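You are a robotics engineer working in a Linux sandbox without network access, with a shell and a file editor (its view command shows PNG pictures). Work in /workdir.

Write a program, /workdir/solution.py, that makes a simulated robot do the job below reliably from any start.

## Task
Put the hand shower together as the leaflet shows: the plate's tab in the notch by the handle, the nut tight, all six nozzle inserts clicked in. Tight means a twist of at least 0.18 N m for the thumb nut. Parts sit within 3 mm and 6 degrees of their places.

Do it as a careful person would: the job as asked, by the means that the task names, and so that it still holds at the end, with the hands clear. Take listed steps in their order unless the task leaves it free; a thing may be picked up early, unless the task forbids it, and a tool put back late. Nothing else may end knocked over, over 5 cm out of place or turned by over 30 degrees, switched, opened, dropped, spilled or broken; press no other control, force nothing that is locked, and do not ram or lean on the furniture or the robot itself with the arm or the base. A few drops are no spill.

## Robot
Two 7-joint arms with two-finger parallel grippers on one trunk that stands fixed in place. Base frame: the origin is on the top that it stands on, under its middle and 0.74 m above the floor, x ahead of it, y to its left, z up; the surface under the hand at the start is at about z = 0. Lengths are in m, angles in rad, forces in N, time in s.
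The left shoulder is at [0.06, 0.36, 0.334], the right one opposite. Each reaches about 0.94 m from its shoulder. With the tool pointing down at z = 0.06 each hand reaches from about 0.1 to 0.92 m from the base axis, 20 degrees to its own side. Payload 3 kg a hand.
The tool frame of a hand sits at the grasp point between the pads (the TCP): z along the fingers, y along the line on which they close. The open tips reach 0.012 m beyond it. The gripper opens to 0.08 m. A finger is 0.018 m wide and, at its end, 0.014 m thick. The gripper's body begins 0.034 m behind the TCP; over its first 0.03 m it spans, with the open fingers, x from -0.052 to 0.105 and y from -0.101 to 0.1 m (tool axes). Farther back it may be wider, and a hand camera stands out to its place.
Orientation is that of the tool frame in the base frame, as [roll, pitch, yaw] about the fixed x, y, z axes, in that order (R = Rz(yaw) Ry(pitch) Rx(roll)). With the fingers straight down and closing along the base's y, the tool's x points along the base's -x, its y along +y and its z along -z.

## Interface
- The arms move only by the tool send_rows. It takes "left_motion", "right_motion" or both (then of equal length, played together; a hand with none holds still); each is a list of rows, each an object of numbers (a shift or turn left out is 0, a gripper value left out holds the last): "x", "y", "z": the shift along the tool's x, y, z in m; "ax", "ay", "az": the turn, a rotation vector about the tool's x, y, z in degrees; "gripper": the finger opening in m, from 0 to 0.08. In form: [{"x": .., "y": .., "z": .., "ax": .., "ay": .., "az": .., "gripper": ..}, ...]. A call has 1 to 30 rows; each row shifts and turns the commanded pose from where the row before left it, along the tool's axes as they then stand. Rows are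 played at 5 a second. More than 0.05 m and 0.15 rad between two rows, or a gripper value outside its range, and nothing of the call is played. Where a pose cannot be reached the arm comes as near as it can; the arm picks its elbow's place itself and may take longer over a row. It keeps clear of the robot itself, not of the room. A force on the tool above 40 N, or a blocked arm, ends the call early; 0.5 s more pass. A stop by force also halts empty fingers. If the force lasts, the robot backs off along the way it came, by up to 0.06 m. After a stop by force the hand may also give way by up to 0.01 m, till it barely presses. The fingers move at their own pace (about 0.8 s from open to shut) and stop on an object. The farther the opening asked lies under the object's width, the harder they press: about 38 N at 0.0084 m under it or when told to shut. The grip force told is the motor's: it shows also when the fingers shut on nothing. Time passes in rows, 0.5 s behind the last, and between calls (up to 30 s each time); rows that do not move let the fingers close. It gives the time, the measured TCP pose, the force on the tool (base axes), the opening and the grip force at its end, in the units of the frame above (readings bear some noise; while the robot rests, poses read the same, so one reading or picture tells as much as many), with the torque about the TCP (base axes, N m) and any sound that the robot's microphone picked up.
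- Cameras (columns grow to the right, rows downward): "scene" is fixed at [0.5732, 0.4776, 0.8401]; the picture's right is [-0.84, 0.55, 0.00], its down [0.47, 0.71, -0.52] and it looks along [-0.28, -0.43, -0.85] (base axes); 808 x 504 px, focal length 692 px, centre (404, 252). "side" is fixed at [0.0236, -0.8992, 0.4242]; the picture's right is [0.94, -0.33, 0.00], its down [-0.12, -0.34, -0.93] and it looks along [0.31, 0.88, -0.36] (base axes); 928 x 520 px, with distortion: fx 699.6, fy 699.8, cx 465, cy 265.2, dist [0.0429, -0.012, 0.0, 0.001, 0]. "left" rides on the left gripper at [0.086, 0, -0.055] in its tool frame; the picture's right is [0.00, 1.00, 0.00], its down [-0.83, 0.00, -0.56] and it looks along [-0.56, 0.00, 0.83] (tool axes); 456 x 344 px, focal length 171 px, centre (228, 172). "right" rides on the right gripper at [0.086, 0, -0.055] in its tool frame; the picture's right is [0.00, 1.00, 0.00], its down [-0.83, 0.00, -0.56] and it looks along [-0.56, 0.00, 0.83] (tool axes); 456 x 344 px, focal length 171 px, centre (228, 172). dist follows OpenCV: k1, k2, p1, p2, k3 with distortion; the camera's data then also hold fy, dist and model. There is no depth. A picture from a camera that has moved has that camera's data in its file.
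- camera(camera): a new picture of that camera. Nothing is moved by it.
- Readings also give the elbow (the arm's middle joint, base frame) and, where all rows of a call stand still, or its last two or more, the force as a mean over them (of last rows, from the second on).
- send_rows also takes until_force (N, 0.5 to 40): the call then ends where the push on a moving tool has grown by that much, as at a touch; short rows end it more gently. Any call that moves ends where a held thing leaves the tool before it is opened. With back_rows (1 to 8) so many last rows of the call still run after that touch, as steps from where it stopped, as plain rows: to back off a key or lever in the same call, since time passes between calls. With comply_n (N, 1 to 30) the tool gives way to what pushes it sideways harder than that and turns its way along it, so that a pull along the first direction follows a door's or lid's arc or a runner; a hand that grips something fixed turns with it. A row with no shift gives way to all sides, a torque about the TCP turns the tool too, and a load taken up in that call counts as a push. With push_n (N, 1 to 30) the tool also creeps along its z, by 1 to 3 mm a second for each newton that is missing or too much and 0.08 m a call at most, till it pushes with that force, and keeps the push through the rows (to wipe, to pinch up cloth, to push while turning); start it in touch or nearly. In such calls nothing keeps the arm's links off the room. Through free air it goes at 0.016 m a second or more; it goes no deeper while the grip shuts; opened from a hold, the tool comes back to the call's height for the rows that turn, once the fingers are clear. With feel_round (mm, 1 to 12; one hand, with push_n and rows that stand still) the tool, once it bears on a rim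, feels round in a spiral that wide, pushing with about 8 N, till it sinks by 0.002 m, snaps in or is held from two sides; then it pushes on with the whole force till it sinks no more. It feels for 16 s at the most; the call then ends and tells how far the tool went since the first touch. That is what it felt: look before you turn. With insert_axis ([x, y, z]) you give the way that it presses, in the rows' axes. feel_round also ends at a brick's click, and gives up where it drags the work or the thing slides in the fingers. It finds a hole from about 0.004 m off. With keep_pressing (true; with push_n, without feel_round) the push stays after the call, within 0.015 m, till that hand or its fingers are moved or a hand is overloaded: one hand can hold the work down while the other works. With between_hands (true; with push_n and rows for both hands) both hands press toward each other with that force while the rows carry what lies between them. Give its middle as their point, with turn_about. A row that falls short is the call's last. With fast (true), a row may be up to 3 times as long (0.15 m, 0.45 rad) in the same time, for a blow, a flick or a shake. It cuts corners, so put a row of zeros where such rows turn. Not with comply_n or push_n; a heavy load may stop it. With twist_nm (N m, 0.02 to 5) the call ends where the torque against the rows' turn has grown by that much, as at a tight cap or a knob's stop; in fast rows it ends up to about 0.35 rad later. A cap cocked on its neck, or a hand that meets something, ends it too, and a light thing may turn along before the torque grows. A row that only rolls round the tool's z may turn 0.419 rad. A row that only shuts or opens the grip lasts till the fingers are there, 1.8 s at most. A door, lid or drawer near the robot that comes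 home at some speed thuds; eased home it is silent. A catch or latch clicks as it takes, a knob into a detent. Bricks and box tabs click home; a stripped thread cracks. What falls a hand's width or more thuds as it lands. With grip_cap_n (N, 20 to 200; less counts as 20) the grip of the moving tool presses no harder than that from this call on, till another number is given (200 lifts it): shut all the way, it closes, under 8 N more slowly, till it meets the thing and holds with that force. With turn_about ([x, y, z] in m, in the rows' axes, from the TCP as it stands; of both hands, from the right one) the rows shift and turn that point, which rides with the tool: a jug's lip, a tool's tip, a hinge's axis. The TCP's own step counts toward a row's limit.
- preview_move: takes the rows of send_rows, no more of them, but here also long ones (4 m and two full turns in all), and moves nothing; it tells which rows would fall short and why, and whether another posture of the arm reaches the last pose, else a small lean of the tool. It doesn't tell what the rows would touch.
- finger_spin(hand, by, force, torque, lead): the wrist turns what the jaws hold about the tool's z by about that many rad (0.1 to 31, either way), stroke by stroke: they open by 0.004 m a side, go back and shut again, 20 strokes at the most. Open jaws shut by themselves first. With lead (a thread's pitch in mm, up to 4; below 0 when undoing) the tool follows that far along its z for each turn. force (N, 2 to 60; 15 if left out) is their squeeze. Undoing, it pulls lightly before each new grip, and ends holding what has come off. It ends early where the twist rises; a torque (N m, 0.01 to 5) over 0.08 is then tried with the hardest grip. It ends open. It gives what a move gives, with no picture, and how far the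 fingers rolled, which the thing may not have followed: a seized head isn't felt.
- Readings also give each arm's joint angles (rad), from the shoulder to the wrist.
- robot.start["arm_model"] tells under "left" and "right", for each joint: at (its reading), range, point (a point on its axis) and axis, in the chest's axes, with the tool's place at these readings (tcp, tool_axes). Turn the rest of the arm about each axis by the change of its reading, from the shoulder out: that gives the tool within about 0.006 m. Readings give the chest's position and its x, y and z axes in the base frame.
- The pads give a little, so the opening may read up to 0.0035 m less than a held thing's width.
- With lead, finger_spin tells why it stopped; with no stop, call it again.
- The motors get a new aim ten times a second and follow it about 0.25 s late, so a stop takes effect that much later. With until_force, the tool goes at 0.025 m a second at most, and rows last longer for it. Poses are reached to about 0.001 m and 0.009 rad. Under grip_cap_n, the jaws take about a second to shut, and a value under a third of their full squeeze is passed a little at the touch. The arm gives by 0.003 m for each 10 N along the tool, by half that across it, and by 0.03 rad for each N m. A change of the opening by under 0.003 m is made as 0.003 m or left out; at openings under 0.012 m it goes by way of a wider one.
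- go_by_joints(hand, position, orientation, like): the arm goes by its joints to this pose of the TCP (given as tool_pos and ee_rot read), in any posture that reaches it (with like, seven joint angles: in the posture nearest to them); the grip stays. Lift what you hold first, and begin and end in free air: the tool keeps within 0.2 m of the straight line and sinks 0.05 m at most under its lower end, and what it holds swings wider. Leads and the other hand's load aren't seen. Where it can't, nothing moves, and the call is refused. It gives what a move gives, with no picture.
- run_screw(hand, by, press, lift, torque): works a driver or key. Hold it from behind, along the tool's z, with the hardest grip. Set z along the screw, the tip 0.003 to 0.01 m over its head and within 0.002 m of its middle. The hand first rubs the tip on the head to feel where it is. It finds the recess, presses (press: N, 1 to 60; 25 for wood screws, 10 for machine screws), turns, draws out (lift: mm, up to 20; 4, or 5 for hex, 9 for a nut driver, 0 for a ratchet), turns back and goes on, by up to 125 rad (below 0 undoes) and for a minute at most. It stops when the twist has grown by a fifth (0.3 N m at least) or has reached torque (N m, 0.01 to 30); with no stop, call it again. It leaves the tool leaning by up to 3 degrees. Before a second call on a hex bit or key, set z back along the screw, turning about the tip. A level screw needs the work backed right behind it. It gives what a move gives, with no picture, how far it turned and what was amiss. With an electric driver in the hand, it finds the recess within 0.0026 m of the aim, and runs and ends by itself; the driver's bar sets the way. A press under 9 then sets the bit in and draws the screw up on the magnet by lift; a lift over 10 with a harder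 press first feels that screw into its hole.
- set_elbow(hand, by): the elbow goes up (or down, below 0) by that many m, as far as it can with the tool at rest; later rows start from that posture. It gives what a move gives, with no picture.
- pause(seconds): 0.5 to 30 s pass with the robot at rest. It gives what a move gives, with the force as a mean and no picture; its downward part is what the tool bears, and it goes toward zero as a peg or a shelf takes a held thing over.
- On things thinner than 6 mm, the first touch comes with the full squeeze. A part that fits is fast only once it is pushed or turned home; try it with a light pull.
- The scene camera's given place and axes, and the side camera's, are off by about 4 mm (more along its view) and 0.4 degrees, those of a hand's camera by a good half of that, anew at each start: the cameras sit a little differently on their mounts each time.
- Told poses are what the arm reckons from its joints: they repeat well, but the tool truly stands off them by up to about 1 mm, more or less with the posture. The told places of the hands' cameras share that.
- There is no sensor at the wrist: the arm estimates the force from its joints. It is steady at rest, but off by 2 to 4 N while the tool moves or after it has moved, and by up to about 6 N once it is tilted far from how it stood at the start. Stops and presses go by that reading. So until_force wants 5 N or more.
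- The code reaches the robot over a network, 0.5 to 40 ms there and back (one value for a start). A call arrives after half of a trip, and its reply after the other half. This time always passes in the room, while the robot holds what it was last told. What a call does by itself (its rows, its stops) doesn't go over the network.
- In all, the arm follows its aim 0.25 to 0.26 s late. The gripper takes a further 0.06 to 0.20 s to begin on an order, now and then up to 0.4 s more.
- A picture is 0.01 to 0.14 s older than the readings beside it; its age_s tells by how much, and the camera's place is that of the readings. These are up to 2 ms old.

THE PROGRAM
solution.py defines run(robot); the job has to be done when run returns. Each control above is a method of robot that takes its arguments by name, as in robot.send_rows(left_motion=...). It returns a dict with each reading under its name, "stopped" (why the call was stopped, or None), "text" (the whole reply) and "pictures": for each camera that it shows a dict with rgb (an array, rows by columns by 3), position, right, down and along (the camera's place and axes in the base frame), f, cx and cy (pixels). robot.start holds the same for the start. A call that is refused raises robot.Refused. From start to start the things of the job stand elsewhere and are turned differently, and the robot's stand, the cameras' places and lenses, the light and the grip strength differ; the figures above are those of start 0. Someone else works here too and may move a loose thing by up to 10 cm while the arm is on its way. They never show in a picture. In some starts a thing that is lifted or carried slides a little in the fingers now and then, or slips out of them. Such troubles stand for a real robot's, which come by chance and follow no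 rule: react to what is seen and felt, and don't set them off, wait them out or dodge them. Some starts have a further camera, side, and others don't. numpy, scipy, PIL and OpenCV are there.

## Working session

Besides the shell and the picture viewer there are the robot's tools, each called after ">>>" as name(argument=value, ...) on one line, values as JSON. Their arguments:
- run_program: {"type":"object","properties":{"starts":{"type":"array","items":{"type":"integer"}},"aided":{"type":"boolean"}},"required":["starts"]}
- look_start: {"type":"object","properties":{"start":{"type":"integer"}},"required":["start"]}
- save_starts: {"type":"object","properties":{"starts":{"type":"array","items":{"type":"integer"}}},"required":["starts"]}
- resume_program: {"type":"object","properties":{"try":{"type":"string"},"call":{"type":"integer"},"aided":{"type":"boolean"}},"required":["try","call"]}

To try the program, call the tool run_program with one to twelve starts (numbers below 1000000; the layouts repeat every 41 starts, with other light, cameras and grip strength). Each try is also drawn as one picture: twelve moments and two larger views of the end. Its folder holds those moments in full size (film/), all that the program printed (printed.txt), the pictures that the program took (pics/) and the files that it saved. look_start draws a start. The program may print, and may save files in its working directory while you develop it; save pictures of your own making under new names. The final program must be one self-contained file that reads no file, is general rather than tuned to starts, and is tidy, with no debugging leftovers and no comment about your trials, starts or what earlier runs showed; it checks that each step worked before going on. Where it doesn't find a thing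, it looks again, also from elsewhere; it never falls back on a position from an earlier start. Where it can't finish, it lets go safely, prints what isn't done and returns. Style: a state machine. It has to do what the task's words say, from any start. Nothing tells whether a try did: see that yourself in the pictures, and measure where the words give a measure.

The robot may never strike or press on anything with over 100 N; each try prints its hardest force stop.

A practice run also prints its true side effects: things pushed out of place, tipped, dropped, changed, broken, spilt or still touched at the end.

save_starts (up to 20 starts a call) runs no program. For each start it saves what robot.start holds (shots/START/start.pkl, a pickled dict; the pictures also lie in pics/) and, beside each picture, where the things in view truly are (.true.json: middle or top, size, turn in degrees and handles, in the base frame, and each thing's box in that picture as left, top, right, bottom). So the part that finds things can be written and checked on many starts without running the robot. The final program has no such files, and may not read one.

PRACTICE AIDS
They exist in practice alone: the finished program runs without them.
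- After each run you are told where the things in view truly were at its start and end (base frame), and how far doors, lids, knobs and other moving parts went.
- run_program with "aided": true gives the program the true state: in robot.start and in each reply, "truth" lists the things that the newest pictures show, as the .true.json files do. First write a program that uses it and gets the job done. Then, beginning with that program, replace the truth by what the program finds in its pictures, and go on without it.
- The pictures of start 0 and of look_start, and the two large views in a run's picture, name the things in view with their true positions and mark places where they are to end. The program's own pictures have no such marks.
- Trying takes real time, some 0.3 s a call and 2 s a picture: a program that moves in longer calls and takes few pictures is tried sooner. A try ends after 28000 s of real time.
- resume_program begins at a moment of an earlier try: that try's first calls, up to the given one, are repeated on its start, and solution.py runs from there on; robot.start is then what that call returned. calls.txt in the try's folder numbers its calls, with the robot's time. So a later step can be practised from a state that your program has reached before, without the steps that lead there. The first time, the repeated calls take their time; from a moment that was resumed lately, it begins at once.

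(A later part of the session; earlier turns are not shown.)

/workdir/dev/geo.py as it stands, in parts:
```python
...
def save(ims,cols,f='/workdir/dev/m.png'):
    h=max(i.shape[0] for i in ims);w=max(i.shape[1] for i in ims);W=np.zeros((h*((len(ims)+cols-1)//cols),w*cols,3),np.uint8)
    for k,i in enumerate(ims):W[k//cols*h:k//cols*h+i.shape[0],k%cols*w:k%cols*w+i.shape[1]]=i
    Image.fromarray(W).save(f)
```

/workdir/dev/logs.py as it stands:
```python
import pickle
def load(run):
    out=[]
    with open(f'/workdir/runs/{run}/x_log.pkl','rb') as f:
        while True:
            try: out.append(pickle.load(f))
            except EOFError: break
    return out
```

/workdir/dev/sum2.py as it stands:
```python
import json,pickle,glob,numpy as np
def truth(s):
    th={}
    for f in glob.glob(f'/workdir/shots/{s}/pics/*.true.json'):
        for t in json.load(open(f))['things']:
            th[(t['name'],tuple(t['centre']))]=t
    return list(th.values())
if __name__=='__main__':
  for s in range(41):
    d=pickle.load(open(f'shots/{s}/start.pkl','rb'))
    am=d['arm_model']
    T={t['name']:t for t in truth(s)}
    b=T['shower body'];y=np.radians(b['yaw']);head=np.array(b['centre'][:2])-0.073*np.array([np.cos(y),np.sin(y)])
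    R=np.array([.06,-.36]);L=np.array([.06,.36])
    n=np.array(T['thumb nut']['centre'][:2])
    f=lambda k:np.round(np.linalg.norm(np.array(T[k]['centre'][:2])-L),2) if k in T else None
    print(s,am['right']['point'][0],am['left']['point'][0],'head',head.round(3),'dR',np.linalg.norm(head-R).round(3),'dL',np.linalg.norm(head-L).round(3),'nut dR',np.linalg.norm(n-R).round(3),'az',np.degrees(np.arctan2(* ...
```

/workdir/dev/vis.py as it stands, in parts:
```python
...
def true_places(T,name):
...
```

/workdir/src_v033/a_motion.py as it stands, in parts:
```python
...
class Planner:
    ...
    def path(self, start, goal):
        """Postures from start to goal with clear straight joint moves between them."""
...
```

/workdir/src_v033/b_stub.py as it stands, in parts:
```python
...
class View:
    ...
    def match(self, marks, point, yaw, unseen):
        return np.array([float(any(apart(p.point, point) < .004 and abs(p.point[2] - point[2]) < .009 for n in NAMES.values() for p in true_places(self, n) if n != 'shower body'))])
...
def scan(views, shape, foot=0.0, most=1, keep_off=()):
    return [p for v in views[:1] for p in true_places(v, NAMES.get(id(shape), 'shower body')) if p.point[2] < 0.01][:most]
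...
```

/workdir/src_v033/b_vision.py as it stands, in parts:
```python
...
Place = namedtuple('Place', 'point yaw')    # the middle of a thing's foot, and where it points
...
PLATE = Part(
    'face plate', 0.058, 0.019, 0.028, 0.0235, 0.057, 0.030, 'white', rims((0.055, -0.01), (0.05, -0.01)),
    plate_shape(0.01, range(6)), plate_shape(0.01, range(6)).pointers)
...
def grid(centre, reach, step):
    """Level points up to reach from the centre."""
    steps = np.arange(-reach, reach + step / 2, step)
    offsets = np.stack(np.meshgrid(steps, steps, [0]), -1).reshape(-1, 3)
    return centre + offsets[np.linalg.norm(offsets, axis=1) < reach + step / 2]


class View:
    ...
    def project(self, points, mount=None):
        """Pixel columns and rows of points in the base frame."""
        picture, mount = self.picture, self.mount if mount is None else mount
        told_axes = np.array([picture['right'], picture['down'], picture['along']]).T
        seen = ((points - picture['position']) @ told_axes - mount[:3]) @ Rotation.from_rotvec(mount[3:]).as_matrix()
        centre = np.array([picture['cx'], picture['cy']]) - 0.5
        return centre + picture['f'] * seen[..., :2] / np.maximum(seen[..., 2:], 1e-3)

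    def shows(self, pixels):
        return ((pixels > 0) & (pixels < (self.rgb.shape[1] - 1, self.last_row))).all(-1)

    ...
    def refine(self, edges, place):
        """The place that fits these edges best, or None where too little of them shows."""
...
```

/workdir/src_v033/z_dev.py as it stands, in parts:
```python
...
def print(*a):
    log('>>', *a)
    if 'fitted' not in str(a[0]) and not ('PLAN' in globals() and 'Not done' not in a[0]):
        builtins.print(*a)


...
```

```bash
cd /workdir; diff <(sed -n '/def fetch_stray/,/def set_down(/p' src_v029/d_job.py) /dev/null; grep -n "stray\|STRAY" src_v029/*.py | cut -c1-200; sed -n '/def find_stray/,/def see_head/p' src_v029/d_job.py
```

```text
1,26d0
<     def fetch_stray(self):
<         """Take up a dropped insert. One that stands free and upright goes to its hole. Else it is
<         taken with the hand leaning one way, to be set down leaning the other, or just moved clear."""
<         arm = self.arm
<         arm.open(INSERT.width + 0.016)
<         views, place, tilt = self.find_stray()
<         self.set_back(f'a loose insert lies tilted by {np.degrees(tilt):.0f} degrees')
<         floor = 'ground' if place.point[2] else 'table'
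<         free = np.mean([view.match([Mark(floor, np.array([0.02, 0.035, 0.05])[:, None] * ray(0))], place.point, HEADINGS, 1)[0]
<                         for view in views], axis=0)
<         part, grasps = STRAY if tilt else INSERT, []
<         if floor == 'table' and free.min() > 0.75:
<             yaws = [place.yaw] if 0 < tilt < np.pi else HEADINGS
<             choices = [(yaw + k * np.pi, TURNING_LEANS[k] * bool(tilt)) for yaw in yaws for k in (0, 1)]
<             grasps = self.ranked(grasp_route(part, place.point), choices)
<         if not grasps:
<             part, place = STRAY, Place(place.point + 0.012 * free @ ray(HEADINGS) / len(free), 0.0)
<             finger_room = sum(np.roll(free, side * steps) for side in (-1, 1) for steps in (5, 6, 7))
<             headings = HEADINGS[finger_room > finger_room.max() - 0.05 * self.setbacks]
<             grasps = self.ranked(grasp_route(part, place.point), [(heading, 0.0) for heading in headings])
<         self.grasp(part, place, self.enter(grasp_route(part, place.point), [], grasps))
<         if self.in_hand.lean:
<             self.in_hand = self.in_hand._replace(lean=TURNING_LEANS.sum() - self.in_hand.lean)
<         return self.put_in_hole if part is INSERT else self.set_down
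< 
<     def set_down(self):
src_v029/b_vision.py:78:STRAY = Part('stray insert', 0.014, 0.02, 0.0185, 0.013, 0.042, 0.032, Shape(
src_v029/b_vision.py:245:    """The place and tilt of a stray insert, on the table or the board, that fit its outline in all views."""
src_v029/b_vision.py:247:        marks = [Mark('thing', INSERT_RIMS @ turn(1, -tilt) + RESTS[tilt] * UP), STRAY.shape.marks[-1]]
src_v029/d_job.py:22:    short = (0.004 if part is STRAY else 0.016) * np.sin(lean)
src_v029/d_job.py:55:        self.strays = []            # where a dropped insert may lie
src_v029/d_job.py:117:                return self.fetch_stray
src_v029/d_job.py:139:    def fetch_stray(self):
src_v029/d_job.py:144:        views, place, tilt = self.find_stray()
src_v029/d_job.py:149:        part, grasps = STRAY if tilt else INSERT, []
src_v029/d_job.py:155:            part, place = STRAY, Place(place.point + 0.012 * free @ ray(HEADINGS) / len(free), 0.0)
src_v029/d_job.py:180:        (self.strays if self.part is INSERT else self.places[part]).insert(0, Place(spot, choice[0] + self.in_hand.yaw))
src_v029/d_job.py:559:    def find_stray(self):
src_v029/d_job.py:561:        if not self.strays:
src_v029/d_job.py:563:            self.strays = scan(self.survey(), STRAY.shape, most=3, keep_off=self.arm.planner.obstacles)
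src_v029/d_job.py:564:        while self.strays:
src_v029/d_job.py:565:            near = self.strays.pop(0).point
src_v029/d_job.py:569:                self.strays = []
src_v029/z_dev.py:84:    for name in ('start survey_table calibrate_left pick lift_out fetch_stray set_down put_on_stud check slide_body calibrate_right fetch_nut '
    def find_stray(self):
        """Views of a dropped insert from all round, its place and its tilt."""
        if not self.strays:
            self.prepare()
            self.strays = scan(self.survey(), STRAY.shape, most=3, keep_off=self.arm.planner.obstacles)
        while self.strays:
            near = self.strays.pop(0).point
            views = self.looks_at(near, 0.085, 0.65, HEADINGS.reshape(4, -1), most=4)
            lie = len(views) > 1 and how_it_lies(views, near)
            if lie and all(solid.distance(lie[0].point + 0.01 * UP) > 0.004 for solid in self.body_solids()):
                self.strays = []
                return views, *lie
        raise Setback('a nozzle insert is not in sight')

    def see_head(self):
```

```bash
cd /workdir; head -n 40 runs/033_start30/x_dev.txt | cut -c1-200; cat dev/vis.py | head -50; ls dev; grep -B6 -A3 "^>> lift_out" runs/033_start29/x_dev.txt | cut -c1-260;  grep -B6 -A3 "^>> pick: no grip" runs/033_start26/x_dev.txt | cut -c1-260; grep -h "above\|40" runs/033_start3[16]/x_dev.txt | grep -i "force.*above\|40 N" | cut -c1-300
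```

```text
== start flow disc t=0.0 cpu=0 turns=0.00
== survey_table flow disc t=6.4 cpu=0 turns=0.00
      look 0 ['looks_at', 'survey'] t=8.4
      look 1 ['looks_at', 'survey'] t=10.0
      look 2 ['looks_at', 'survey'] t=11.8
== calibrate_left flow disc t=11.8 cpu=4 turns=0.00
      look 3 ['calibrate', 'calibrate_left'] t=17.2
>> calibrate_left: the face plate is no longer there
== calibrate_left flow disc t=17.2 cpu=4 turns=0.00
      look 4 ['looks_at', 'survey'] t=20.7
      look 5 ['looks_at', 'survey'] t=22.2
      look 6 ['looks_at', 'survey'] t=26.7
      look 7 ['looks_at', 'survey'] t=28.5
      look 8 ['calibrate', 'calibrate_left'] t=31.2
>> calibrate_left: the face plate is no longer there
== calibrate_left flow disc t=31.2 cpu=5 turns=0.00
      look 9 ['looks_at', 'survey'] t=34.8
      look 10 ['looks_at', 'survey'] t=44.2
      look 11 ['looks_at', 'survey'] t=46.2
      look 12 ['looks_at', 'survey'] t=50.8
      look 13 ['calibrate', 'calibrate_left'] t=54.8
>> calibrate_left: the face plate is no longer there
== calibrate_left flow disc t=54.8 cpu=6 turns=0.00
      look 14 ['looks_at', 'survey'] t=58.0
      look 15 ['looks_at', 'survey'] t=64.6
      look 16 ['looks_at', 'survey'] t=66.7
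      look 17 ['looks_at', 'survey'] t=68.2
      look 18 ['calibrate', 'calibrate_left'] t=71.2
>> calibrate_left: the face plate is no longer there
== calibrate_left flow disc t=71.2 cpu=7 turns=0.00
      look 19 ['looks_at', 'survey'] t=73.6
      look 20 ['looks_at', 'survey'] t=76.2
      look 21 ['looks_at', 'survey'] t=78.2
      look 22 ['calibrate', 'calibrate_left'] t=81.3
>> calibrate_left: the face plate is no longer there
== calibrate_left flow disc t=81.3 cpu=7 turns=0.00
      look 23 ['looks_at', 'survey'] t=88.2
      look 24 ['looks_at', 'survey'] t=94.9
      look 25 ['looks_at', 'survey'] t=97.1
      look 26 ['calibrate', 'calibrate_left'] t=100.0
import sys,time; sys.path.insert(0,'/workdir/dev')
import logs
exec(compile(''.join(open(f'/workdir/src/{f}.py').read() for f in ('a_motion','b_vision')),'sol','exec'))
from geo import save
np.set_printoptions(precision=2,suppress=True,linewidth=200)
HEAD_SHAPE=plate_shape(.04,range(6),HANDLE)
PARTS={p.name:p for p in(DISC,ROTOR,PLATE,RING,NUT,INSERT)}
def true_places(T,name):
    out=[]
    for t in T or []:
        if t['name']==name:
            yaw=np.radians(t['yaw']);back={'shower body':.073,'face plate':.0035}.get(name,0)
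            p=at_height(np.array(t['centre'])-back*ray(yaw),t['foot_top_z'][0])
            if name=='leaflet': yaw+=np.pi/2;p=p-.0965*ray(yaw)
            out.append(Place(p,yaw))
    return out
def mounts(L,verbose=False):
    M={}
    for h,name,shape in(('left','face plate',PLATE.shape),('right','shower body',HEAD_SHAPE)):
        E=[e for e in L if e['hand']==h and e['stack'][0]=='calibrate'][-4:]
        M[h]=np.zeros(6)
        if len(E)<4: continue
        t=[p for e in E for p in true_places(e['truth'],name)][-1];pl=Place(at_height(t.point,0),t.yaw);V=[]
        for e in E:
            v=View(e['pic'],M[h]);p=sight(v,shape,pl,.03)
            if not p: print('no plate',h,e['n']);continue
            V.append(v);M[h],pl=fit_mount(V,shape,[pl]*(len(V)-1)+[p])
        if verbose: print(h,M[h][:3]*1e3,np.degrees(M[h][3:]),'err',(pl.point-t.point)*1e3,round(np.degrees(wrap(pl.yaw-t.yaw)),1),np.array([np.median(abs(v.misses(v.outline(shape.edges,pl,2),pl))) for v in V]),np.array([(v.refine(shape.edges,pl).point-pl.point)[:2]*1e3 for v in V]).ravel())
    return M
def down_axes(e):
    d=np.array(e['pic']['along'])*[1,1,0];d/=np.linalg.norm(d);return np.array([d,np.cross(UP,d)])
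RUNS=['022_start0','022_start7','022_start13','022_start22','019_start1']
cal_left1.npy
e1.py
e2.py
e3.py
e4.py
e5.py
exp.sh
f1.py
f2.py
f3.py
f4.py
fake.py
g1.py
g2.py
geo.py
kin0.py
lib0.py
logs.py
m.png
m2.png
mk.sh
mont.py
resume.py
sc0.png
sc1.png
sc1.py
sc2.png
sc3.png
show.sh
sum.py
sum2.py
t1.py
t10.py
t11.py
t12.py
t2.py
t3.py
t4.py
t5.py
t6.py
t7.py
t8.py
t9.py
v0.py
v1.py
v2.py
v3.py
v4.py
v5.py
v6.py
v7.py
v8.py
vis.py
      look 32 ['looks_at', 'survey'] t=174.8
      look 33 ['looks_at', 'survey'] t=178.9
      look 34 ['looks_at', 'survey'] t=181.8
== lift_out thumb nut t=181.8 cpu=10 turns=0.00
      look 35 ['take', 'lift_out'] t=191.1
      note right send_rows {'until_force': 10} 195.6 [ 0.184  -0.4182  0.0214] [-1.0, 0.9, -1.1] w 0.053 ["right hand out of reach, approached as far as the arm can: row 8 (row 8: the arm would meet the robot's body; short by 0.004 m and 0.0 rad)"]
>> lift_out: the fingers do not get round the thumb nut
== lift_out thumb nut t=196.7 cpu=11 turns=0.00
      look 36 ['take', 'lift_out'] t=197.9
      note right send_rows {'until_force': 10} 201.0 [ 0.1844 -0.4161  0.0169] [0.8, -0.5, 1.9] w 0.053 []
== hold_handle thumb nut t=214.3 cpu=11 turns=0.00
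      look 36 ['find_head', 'hold_handle'] t=216.6
      note right send_rows {'until_force': 10} 225.6 [ 0.281  -0.0534  0.0216] [0.2, 1.5, 1.3] w 0.0554 []
== pick thumb nut t=227.2 cpu=11 turns=0.00
      look 37 ['take', 'pick'] t=230.6
      note left send_rows {'until_force': 10} 233.7 [0.396  0.2077 0.0136] [0.1, -0.8, -0.6] w 0.0526 []
>> pick: no grip on the thumb nut: the fingers are 0.000 apart
== pick thumb nut t=237.5 cpu=12 turns=0.00
      look 38 ['take', 'pick'] t=239.7
>> pick: the thumb nut is no longer there
      note left send_rows {} 442.7 [0.4608 0.2088 0.0228] [0.8, -0.1, -1.5] w 0.0282 ['stopped in row 1 (left hand): the force on the tool passed its limit at 40 N (the readings are from after the stop); the commanded pose is now the measured one']
      note left send_rows {} 69.9 [ 0.2057 -0.2015  0.0249] [0.0, 0.5, 0.4] w 0.0591 ['stopped in row 1 (left hand): the force on the tool passed its limit at 40 N (the readings are from after the stop); the commanded pose is now the measured one']
```

```bash
cd /workdir; cat > dev/h1.py <<'E'
import sys; sys.path.insert(0,'/workdir/dev')
from vis import *
from PIL import Image
# h1.py run:n,n ... full pictures
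ims=[]
for a in sys.argv[1:]:
    run,ns=a.split(':');L=logs.load(run)
    for n in map(int,ns.split(',')):
        e=L[n]; print(n,e['t'],e['stack'][:2],(e['pose'][0]*1e3).round()); ims.append(e['pic']['rgb'][:260])
while len(ims)%3: ims.append(ims[0]*0)
Image.fromarray(np.vstack([np.hstack(ims[k:k+3]) for k in range(0,len(ims),3)])).save('dev/m.png')
E
python dev/h1.py 033_start30:0,1,3,8,26 033_start27:0 033_start35:69,72,73; sed -n 40,75p runs/033_start30/x_dev.txt | cut -c1-220; grep -B8 -A3 "passed its limit" runs/033_start36/x_dev.txt | cut -c1-250
```

```text
0 8.4 ['looks_at', 'survey'] [260. 122. 220.]
1 10.0 ['looks_at', 'survey'] [270. -47. 220.]
3 17.2 ['calibrate', 'calibrate_left'] [368. 148. 250.]
8 31.2 ['calibrate', 'calibrate_left'] [368. 159. 250.]
26 100.0 ['calibrate', 'calibrate_left'] [365. 162. 250.]
0 7.8 ['looks_at', 'survey'] [261. 122. 220.]
69 548.6 ['looks_at', 'survey'] [298.  -0. 220.]
72 560.1 ['looks_at', 'find_stray'] [ 442. -457.   85.]
73 564.2 ['looks_at', 'find_stray'] [ 453. -451.   85.]
      look 26 ['calibrate', 'calibrate_left'] t=100.0
      look 27 ['calibrate', 'calibrate_left'] t=104.3
      look 28 ['calibrate', 'calibrate_left'] t=107.7
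      look 29 ['calibrate', 'calibrate_left'] t=114.3
== pick flow disc t=114.3 cpu=8 turns=0.00
      look 30 ['take', 'pick'] t=119.9
      note left send_rows {'until_force': 10} 124.6 [0.2094 0.1444 0.0151] [1.4, -0.6, 0.9] w 0.0729 []
== put_on_stud flow disc t=129.3 cpu=8 turns=0.00
      refused go_by_joints it found no way there; nothing moved left from [-1.68  0.25  0.87  2.64  2.61 -0.38  0.99] to [-1.51  0.16  0.51  2.65  1.73 -0.09  1.08] [0.2097 0.1454 0.0901] [ 0.197 -0.014  0.104] load flow
      look 31 ['line_up', 'line_up'] t=135.9
      in hand flow disc [ 0.9 -0.2  0.1] tilt 0 dyaw -0.0 w 0.0526
      look 32 ['find_head', 'line_up'] t=139.3
      in hand flow disc [-0.1  0.5  0.3] tilt 0 dyaw -0.0 w 0.0526
      look 33 ['looks_at', 'survey'] t=141.1
      in hand flow disc [ 0.2  0.5 -0.6] tilt 0 dyaw -0.0 w 0.0526
      look 34 ['looks_at', 'survey'] t=145.5
      in hand flow disc [0.  0.3 0.3] tilt 1 dyaw -0.0 w 0.0526
      look 35 ['looks_at', 'survey'] t=150.2
      in hand flow disc [ 0.  -0.  -0.5] tilt 0 dyaw -0.0 w 0.0526
      look 36 ['find_head', 'line_up'] t=153.3
      in hand flow disc [-0.  -0.1 -0.6] tilt 0 dyaw -0.0 w 0.0526
>> put_on_stud: the shower head has moved
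== put_on_stud flow disc t=153.3 cpu=9 turns=0.00
      look 37 ['line_up', 'line_up'] t=155.0
      in hand flow disc [-0.2 -0.3  0.2] tilt 0 dyaw -0.0 w 0.0526
      seat [ 0.1694 -0.0969  0.0271]
      look 38 ['line_up', 'put_on_stud'] t=158.4
      in hand flow disc [-0.1 -0.2 -0.2] tilt 1 dyaw -0.0 w 0.0526
      note left send_rows {'until_force': 8} 162.2 [ 0.1699 -0.0976  0.0269] [1.5, -0.6, 1.3] w 0.0526 ["stopped in row 15 (left hand): the force on the tool changed by as much as was asked; the commanded pose now lies o
== check flow disc t=164.2 cpu=10 turns=0.00
      look 39 ['find_head', '<lambda>'] t=165.8
      CHECK flow disc [1.]
>> flow disc fitted
== pick rotor t=165.8 cpu=10 turns=0.00
      look 40 ['take', 'pick'] t=175.1
      close left send_rows 5 0.005 [-1.54  0.38  0.3   2.71  2.06 -0.13 -0.97]
      look 8 ['line_up', 'line_up'] t=42.6
      in hand flow disc [ 0.7 -0.4  0.3] tilt 0 dyaw -0.0 w 0.0532
      seat [ 0.203  -0.201   0.0262]
      look 9 ['line_up', 'put_on_stud'] t=45.9
      in hand flow disc [1.4 0.  0. ] tilt 0 dyaw -0.0 w 0.0532
      note left send_rows {'until_force': 8} 47.5 [ 0.2034 -0.2012  0.0685] [0.8, 0.3, 0.3] w 0.0532 ["stopped in row 5 (left hand): the force on the tool changed by as much as was asked; the commanded pose now lies on the row's line, as far along as
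      note left send_rows {'until_force': 8} 48.5 [ 0.2032 -0.2012  0.068 ] [1.3, 0.5, -0.6] w 0.0532 ["stopped in row 3 (left hand): the force on the tool changed by as much as was asked; the commanded pose now lies on the row's line, as far along a
      note left send_rows {'push_n': 8, 'feel_round': 3} 68.2 [ 0.2057 -0.202   0.0244] [0.1, 3.4, 9.9] w 0.0531 ['the left tool went since the first touch: [0.0032, 0.0, -0.0015]']
      note left send_rows {} 69.9 [ 0.2057 -0.2015  0.0249] [0.0, 0.5, 0.4] w 0.0591 ['stopped in row 1 (left hand): the force on the tool passed its limit at 40 N (the readings are from after the stop); the commanded pose is now the measured one']
== check flow disc t=71.0 cpu=4 turns=0.00
      look 10 ['find_head', '<lambda>'] t=73.2
      CHECK flow disc [1.]
```

View /workdir/dev/m.png

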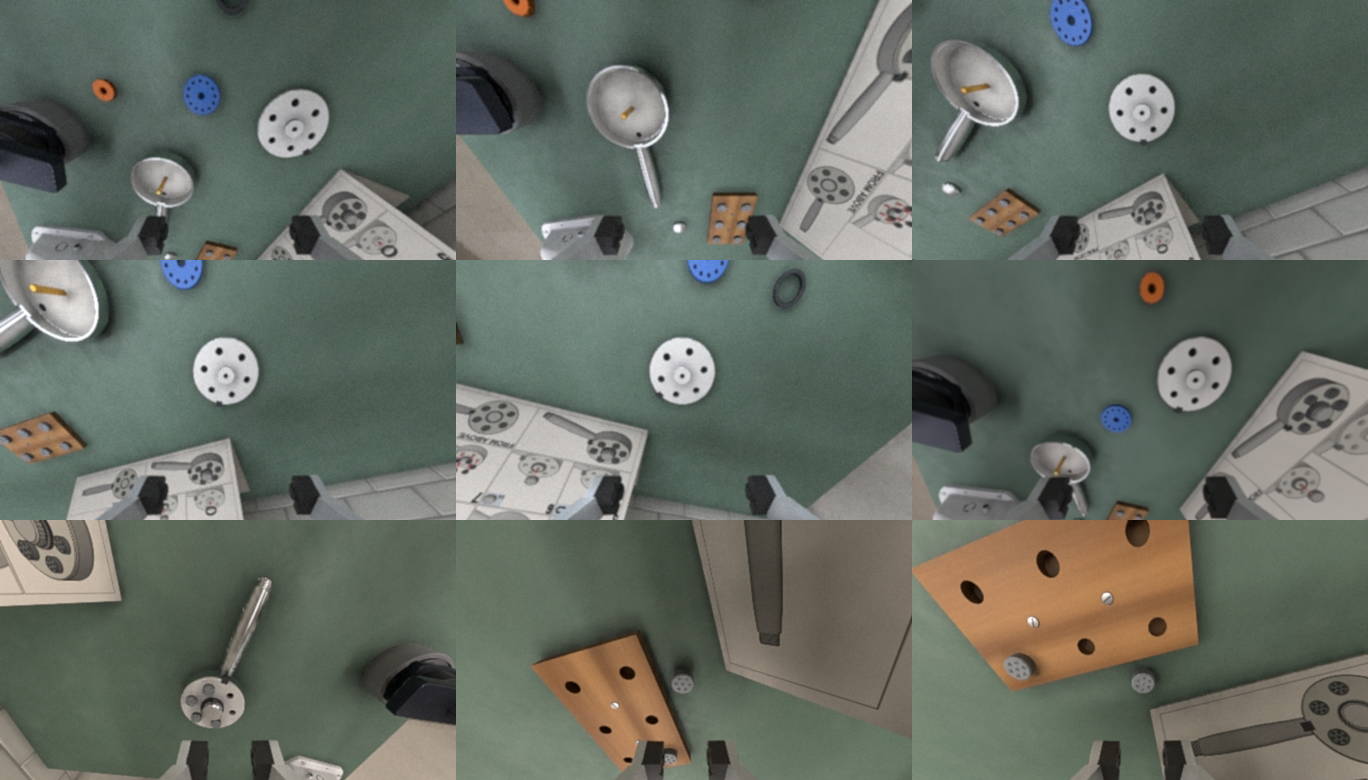

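```bash
cd /workdir; cat > dev/h2.py <<'E'
import sys; sys.path.insert(0,'/workdir/dev')
from vis import *
L=logs.load('033_start30')
for n in (3,8,13,18,22,26):
    e=L[n]; v=View(e['pic'],e['mount']); t=true_places(e['truth'],'face plate')[0]
    S=PLATE.shape
    pts=grid(t.point,.02,.002); sc=v.match(S.marks,pts); b=np.argmax(sc.min(0)+sc.mean(0))
    print(n,t,'best',pts[b],sc[:,b],e['stack'])
    pl=v.refine([x for x in S.edges if not x.centre.any()],Place(pts[b],0.))
    print('  refined',pl)
    yaws=np.radians(np.arange(-180,180)); P=v.match(S.pointers,pl.point,yaws); pm=gaussian_filter(P.mean(0),2); k=np.argmax(pm); print('  yaw',np.degrees(yaws[k]),P[:,k])
    pl2=v.refine(S.edges,Place(pl.point,yaws[k])); print('  ',pl2,v.match(S.marks,*pl2),v.match(S.pointers,*pl2))
V=[View(L[n]['pic'],L[n]['mount']) for n in (0,1,2)]
print(scan(V,PLATE.shape))
E
OMP_NUM_THREADS=1 python dev/h2.py; cat dev/fake.py
```

```text
3 Place(point=array([0.36, 0.16, 0.  ]), yaw=np.float64(-0.5410520681182421)) best [0.36 0.16 0.  ] [1. 1.] ['calibrate', 'calibrate_left', 'g', 'run']
  refined Place(point=array([0.36, 0.16, 0.  ]), yaw=np.float64(-0.2139663982614219))
  yaw -29.999999999999996 [1.   1.   0.98]
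   Place(point=array([0.36, 0.15, 0.  ]), yaw=np.float64(-0.538842647692968)) [0.96 1.  ] [1.   1.   0.98]
8 Place(point=array([0.36, 0.16, 0.  ]), yaw=np.float64(-0.5410520681182421)) best [0.36 0.15 0.  ] [1.   0.98] ['calibrate', 'calibrate_left', 'g', 'run']
  refined Place(point=array([0.36, 0.16, 0.  ]), yaw=np.float64(-0.20970208916347563))
  yaw -32.0 [1. 1. 1.]
   Place(point=array([0.37, 0.16, 0.  ]), yaw=np.float64(-0.5408955523394504)) [0.96 1.  ] [1. 1. 1.]
13 Place(point=array([0.36, 0.16, 0.  ]), yaw=np.float64(-0.5410520681182421)) best [0.36 0.16 0.  ] [1. 1.] ['calibrate', 'calibrate_left', 'g', 'run']
  refined Place(point=array([0.36, 0.16, 0.  ]), yaw=np.float64(0.5877926890797781))
  yaw -31.0 [1.   1.   0.99]
   Place(point=array([0.36, 0.16, 0.  ]), yaw=np.float64(-0.542123032304744)) [0.96 1.  ] [1.   1.   0.99]
18 Place(point=array([0.36, 0.16, 0.  ]), yaw=np.float64(-0.5410520681182421)) best [0.36 0.16 0.  ] [1. 1.] ['calibrate', 'calibrate_left', 'g', 'run']
  refined Place(point=array([0.36, 0.16, 0.  ]), yaw=np.float64(0.5870629614284075))
  yaw -29.999999999999996 [1.   1.   0.98]
   Place(point=array([0.36, 0.16, 0.  ]), yaw=np.float64(-0.5417025905612568)) [0.97 1.  ] [1.   1.   0.93]
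22 Place(point=array([0.36, 0.16, 0.  ]), yaw=np.float64(-0.5410520681182421)) best [0.36 0.16 0.  ] [1.   0.99] ['calibrate', 'calibrate_left', 'g', 'run']
  refined Place(point=array([0.36, 0.16, 0.  ]), yaw=np.float64(0.6797730855961863))
  yaw -31.0 [1.   1.   0.92]
   Place(point=array([0.36, 0.16, 0.  ]), yaw=np.float64(-0.5378362681834202)) [0.96 1.  ] [1.   1.   0.87]
26 Place(point=array([0.36, 0.16, 0.  ]), yaw=np.float64(-0.5410520681182421)) best [0.36 0.16 0.  ] [1. 1.] ['calibrate', 'calibrate_left', 'g', 'run']
  refined Place(point=array([0.36, 0.16, 0.  ]), yaw=np.float64(0.602501286387275))
  yaw -31.0 [1.   1.   0.98]
   Place(point=array([0.36, 0.16, 0.  ]), yaw=np.float64(-0.5407705786729051)) [0.96 1.  ] [1.   1.   0.91]
[Place(point=array([0.36, 0.15, 0.  ]), yaw=np.float64(-0.5392432696047774))]
# kinematic stand-in for the robot, to exercise planning and the state machine offline
import sys,time,io,contextlib,traceback;sys.path.insert(0,'/workdir/dev')
from sum2 import truth
import pickle,numpy as np
def build():
    G={}
    exec(compile(''.join(open(f'/workdir/src/{f}.py').read() for f in ('a_motion','b_vision','b_stub','c_arm','d_job')),'sol','exec'),G);return G
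class Fake:
    class Refused(Exception):pass
    def __init__(s,G,n):
        s.G=G;d=pickle.load(open(f'/workdir/shots/{n}/start.pkl','rb'));s.start=d
        s.T=[dict(t) for t in truth(n)]
        if not any(t['name']=='flow disc' for t in s.T): s.T.append(dict(name='flow disc',centre=[.13,-.05,.005],yaw=0,tilt=0,foot_top_z=[0,.009]))
        ins=[t for t in s.T if t['name']=='nozzle insert']
        if len(ins)<6:
            s.T=[t for t in s.T if t not in ins];x=min(t['centre'][0] for t in ins) if ins else .349;y=max(t['centre'][1] for t in ins) if ins else -.3
            s.T+=[dict(name='nozzle insert',centre=[x+.052*i,y-.055*j,.015],yaw=0,tilt=0,foot_top_z=[.006,.023]) for i in(0,1) for j in(0,1,2)]
        s.P={h:G['Planner'](h,d['arm_model'][h]) for h in('left','right')}
        s.q={h:np.array(d[h+'_joint angles'])*G['JOINT_SIGNS'][h] for h in s.P};s.w={h:.08 for h in s.P};s.held={h:None for h in s.P};s.t=0;s.shut=dict(left=0,right=0);s.hist=[];s.calls=0;s.pics=0
    def reply(s,text='',stopped=None):
        r=dict(t=round(s.t,1),text=text,stopped=stopped);s.calls+=1
        for h in s.P:
            p,R=s.P[h].tool_pose(s.q[h]);r[h+'_tool_pos']=p;r[h+'_ee_rot']=s.G['Rotation'].from_matrix(R).as_euler('xyz');r[h+'_width']=s.w[h];r[h+'_joint angles']=s.q[h]*s.G['JOINT_SIGNS'][h];r[h+'_force']=[0,0,0];r[h+'_finger_force']=30*s.shut[h]
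        return r
    def setq(s,h,q):
        p0,R0=s.P[h].tool_pose(s.q[h]);s.q[h]=q;s.hist.append((h,q));p,R=s.P[h].tool_pose(q);t=s.held[h]
        if t and not(t['name']=='thumb nut' and t.get('on')):
            group=[t]
            if t['name']=='spray ring' and t.get('on'): group=[u for u in s.T if u.get('on') or u['name']=='shower body']
            for u in group:
                c0=np.array(u['centre']);c=p+R@R0.T@(c0-p0) if len(group)==1 else c0+(p-p0)*[1,1,0];u['centre']=c;u['foot_top_z']=[z+c[2]-c0[2] for z in u['foot_top_z']]
                if len(group)==1:D=R@R0.T;u['yaw']+=np.degrees(np.arctan2(D[1,0],D[0,0]))
    def send_rows(s,left_motion=None,right_motion=None,until_force=None,push_n=None,twist_nm=None,**k):
        G=s.G;h='left' if left_motion else 'right';p,R=s.P[h].tool_pose(s.q[h]);s.t+=1
        for r in left_motion or right_motion:
            s.t+=.2;p=p+R@[r.get(a,0) for a in'xyz'];R=R@G['Rotation'].from_rotvec([r.get(a,0) for a in('ax','ay','az')],degrees=True).as_matrix()
            q,m=G['follow'](s.P[h].shoulder,s.q[h][None],p[None],R[None]);s.setq(h,np.clip(q[0],*s.P[h].limits.T))
            if 'gripper' in r:
                s.t+=1;s.shut[h]=r['gripper']==0
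                if r['gripper']>0:
                    s.w[h]=r['gripper']
                    if s.held[h] and s.held[h]['centre'][2]>.012 and s.held[h]['foot_top_z'][0]>.008:s.held[h]['on']=True
                    s.held[h]=None
                else:
                    c=[t for t in s.T if np.hypot(*(np.array(t['centre'])-p)[:2])<.012 and abs(t['centre'][2]-p[2])<.02 and not(t.get('on') and t['name'] not in('spray ring','thumb nut'))];c.sort(key=lambda t:-t['centre'][2])
                    if c:s.held[h]=c[0];s.w[h]={p.name:p.width for p in(G[k] for k in('DISC','ROTOR','PLATE','RING','NUT','INSERT'))}[c[0]['name']]
                    else:s.w[h]=.026 if h=='right' else 0
        return s.reply('heard: snap' if push_n else '','twist' if twist_nm==.3 else None)
    def go_by_joints(s,hand,position,orientation,like):
        G=s.G;q,m=G['follow'](s.P[hand].shoulder,(np.array(like)*G['JOINT_SIGNS'][hand])[None],np.array([position]),G['Rotation'].from_euler('xyz',orientation).as_matrix()[None])
        s.t+=1+np.abs(q[0]-s.q[hand]).max()/.75;s.setq(hand,q[0]);return s.reply()
    def preview_move(s,**k):return dict(text='every row is in reach')
    def finger_spin(s,hand,**k):
        s.held[hand]['on']=True;s.held[hand]=None;s.t+=170;s.w[hand]=.042;r=s.reply('',"the twist rose");r['fingers rolled']=30;return r
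    def camera(s,camera):
        s.G['TRUTH'][:]=[dict(t) for t in s.T];s.pics+=1;return dict(pictures={camera:None},truth=s.G['TRUTH'])
if __name__=='__main__':
    G=build()
    for n in map(int,sys.argv[1:]):
        r=Fake(G,n);out=io.StringIO();t=time.time()
        with contextlib.redirect_stdout(out):
            try:G['run'](r)
            except Exception:traceback.print_exc(file=out)
        L=[l for l in out.getvalue().split('\n') if l and 'fitted' not in l and 'snap' not in l]
        print(n,f'cpu {time.time()-t:.0f} sim {r.t:.0f} calls {r.calls} pics {r.pics}',L,flush=True)
```

```bash
cd /workdir; cat > dev/h3.py <<'E'
import sys; sys.path.insert(0,'/workdir/dev')
from vis import *
import glob
for run in ('033_start35','033_start33','033_start29','033_start27','029_start11','029_start15'):
    L=logs.load(run)
    E=[e for e in L if e['hand']=='right' and e['stack'][0]=='take' and e['part']=='nozzle insert'][:1]+[e for e in L if e['hand']=='right' and e['stack'][1]=='survey'][2:5]
    ins=np.array([p.point for p in true_places(E[1]['truth'] and sum([e['truth'] for e in E[1:]],[]),'nozzle insert')])
    c=(ins.min(0)+ins.max(0))/2; c[2]=.014
    pts=grid(c,.14,.001)
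    for e in E:
        v=View(e['pic'],e['mount']); px=v.project(pts); ok=v.shows(px); w=np.zeros(len(pts)); w[ok]=v.looks['warm'][(px[ok,1]+.5).astype(int),(px[ok,0]+.5).astype(int)]
        d=(pts[w>.5]-c)*1e3
        if len(d)>100: print(run,e['n'],(np.ptp(ins,axis=0)*1e3).round(),np.percentile(d[:,0],[.3,99.7]),np.percentile(d[:,1],[.3,99.7]),'cam',((e['pic']['position']-c)*1e3).round())
E
OMP_NUM_THREADS=1 python dev/h3.py; cat src/b_stub.py; cat dev/g1.py; cat dev/logs.py
```

```text
033_start35 46 [ 52. 110.   0.] [-45.  47.] [-70.  81.] cam [ -2.  80. 130.]
033_start33 50 [ 52. 110.   0.] [-47.  48.] [-82.  83.] cam [-58. -74. 131.]
033_start33 42 [ 52. 110.   0.] [-47.  45.] [-79.  88.] cam [ 45. 170. 260.]
033_start33 43 [ 52. 110.   0.] [-48.  47.] [-82.  86.] cam [ -86. -130.  260.]
033_start29 42 [ 52. 110.   0.] [-51.  42.] [-82.  75.] cam [-98. -98. 131.]
033_start29 33 [ 52. 110.   0.] [-44.  43.] [-83.  84.] cam [ -5. 120. 261.]
033_start29 34 [ 52. 110.   0.] [-51.  47.] [-86.  84.] cam [-135. -180.  260.]
033_start27 55 [ 52. 110.   0.] [-45.  47.] [-81.  83.] cam [ 61.   0. 131.]
029_start11 41 [ 52. 110.   0.] [-46.  46.] [-82.  64.] cam [ -6.  28. 131.]
029_start11 33 [ 52. 110.   0.] [-48.  46.] [-82.  83.] cam [ 45. 121. 261.]
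029_start11 34 [ 52. 110.   0.] [-48.  48.] [-86.  85.] cam [ -85. -180.  261.]
029_start15 41 [ 52. 110.   0.] [-46.  47.] [-85.  77.] cam [ -34. -116.  130.]
029_start15 32 [ 52. 110.   0.] [-46.19  45.19] [82. 84.] cam [-94. 130. 261.]
029_start15 33 [ 52. 110.   0.] [-45.  47.] [-82.  83.] cam [ 45.  70. 261.]
029_start15 34 [ 52. 110.   0.] [-48.  48.] [-89.  37.] cam [ -86. -230.  261.]

TRUTH = []
class View:
    def __init__(self, picture, mount, load=None):
        self.truth, self.mount = list(TRUTH), mount
    def match(self, marks, point, yaw, unseen):
        return np.array([float(any(apart(p.point, point) < .004 and abs(p.point[2] - point[2]) < .009 for n in NAMES.values() for p in true_places(self, n) if n != 'shower body'))])
NAMES = {id(p.shape): p.name for p in (DISC, ROTOR, PLATE, RING, NUT, INSERT)}
def true_places(view, name):
    out = []
    for t in view.truth:
        if t['name'] == name:
            yaw = np.radians(t['yaw'])
            back = {'shower body': 0.073, 'face plate': 0.0035}.get(name, 0)
            p = at_height(np.array(t['centre']) - back * ray(yaw), t['foot_top_z'][0])
            if name == 'leaflet':
                yaw += np.pi / 2
                p = p - 0.0965 * ray(yaw)
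            out.append(Place(p, yaw))
    return out
def sight(view, shape, guess, reach):
    near = [p for p in true_places(view, NAMES.get(id(shape), 'shower body')) if apart(p.point, guess.point) < reach and abs(p.point[2] - guess.point[2]) < 0.009]
    return min(near, key=lambda p: apart(p.point, guess.point)) if near else None
def scan(views, shape, foot=0.0, most=1, keep_off=()):
    return [p for v in views[:1] for p in true_places(v, NAMES.get(id(shape), 'shower body')) if p.point[2] < 0.01][:most]
def find_leaflet(views):
    return true_places(views[0], 'leaflet')[0]
def fit_mount(views, shape, places):
    return np.zeros(6), places[-1]
import sys; sys.path.insert(0,'/workdir/dev')
from vis import *
L=logs.load(sys.argv[1])
last=None
for e in L:
    if 'find_stray' in e['stack'] or 'looks_at' in e['stack']:
        if 'survey' in e['stack']: continue
        ts=[t for t in e['truth'] or [] if t['name']=='nozzle insert' and apart(t['centre'],e['pose'][0])<.05]
        s=[(np.round(t['centre'],3).tolist(),round(t['tilt']),round(t['yaw'])) for t in ts]
        if s!=last: print(e['n'],e['t'],s)
        last=s
import pickle
def load(run):
    out=[]
    with open(f'/workdir/runs/{run}/x_log.pkl','rb') as f:
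        while True:
            try: out.append(pickle.load(f))
            except EOFError: break
    return out
```

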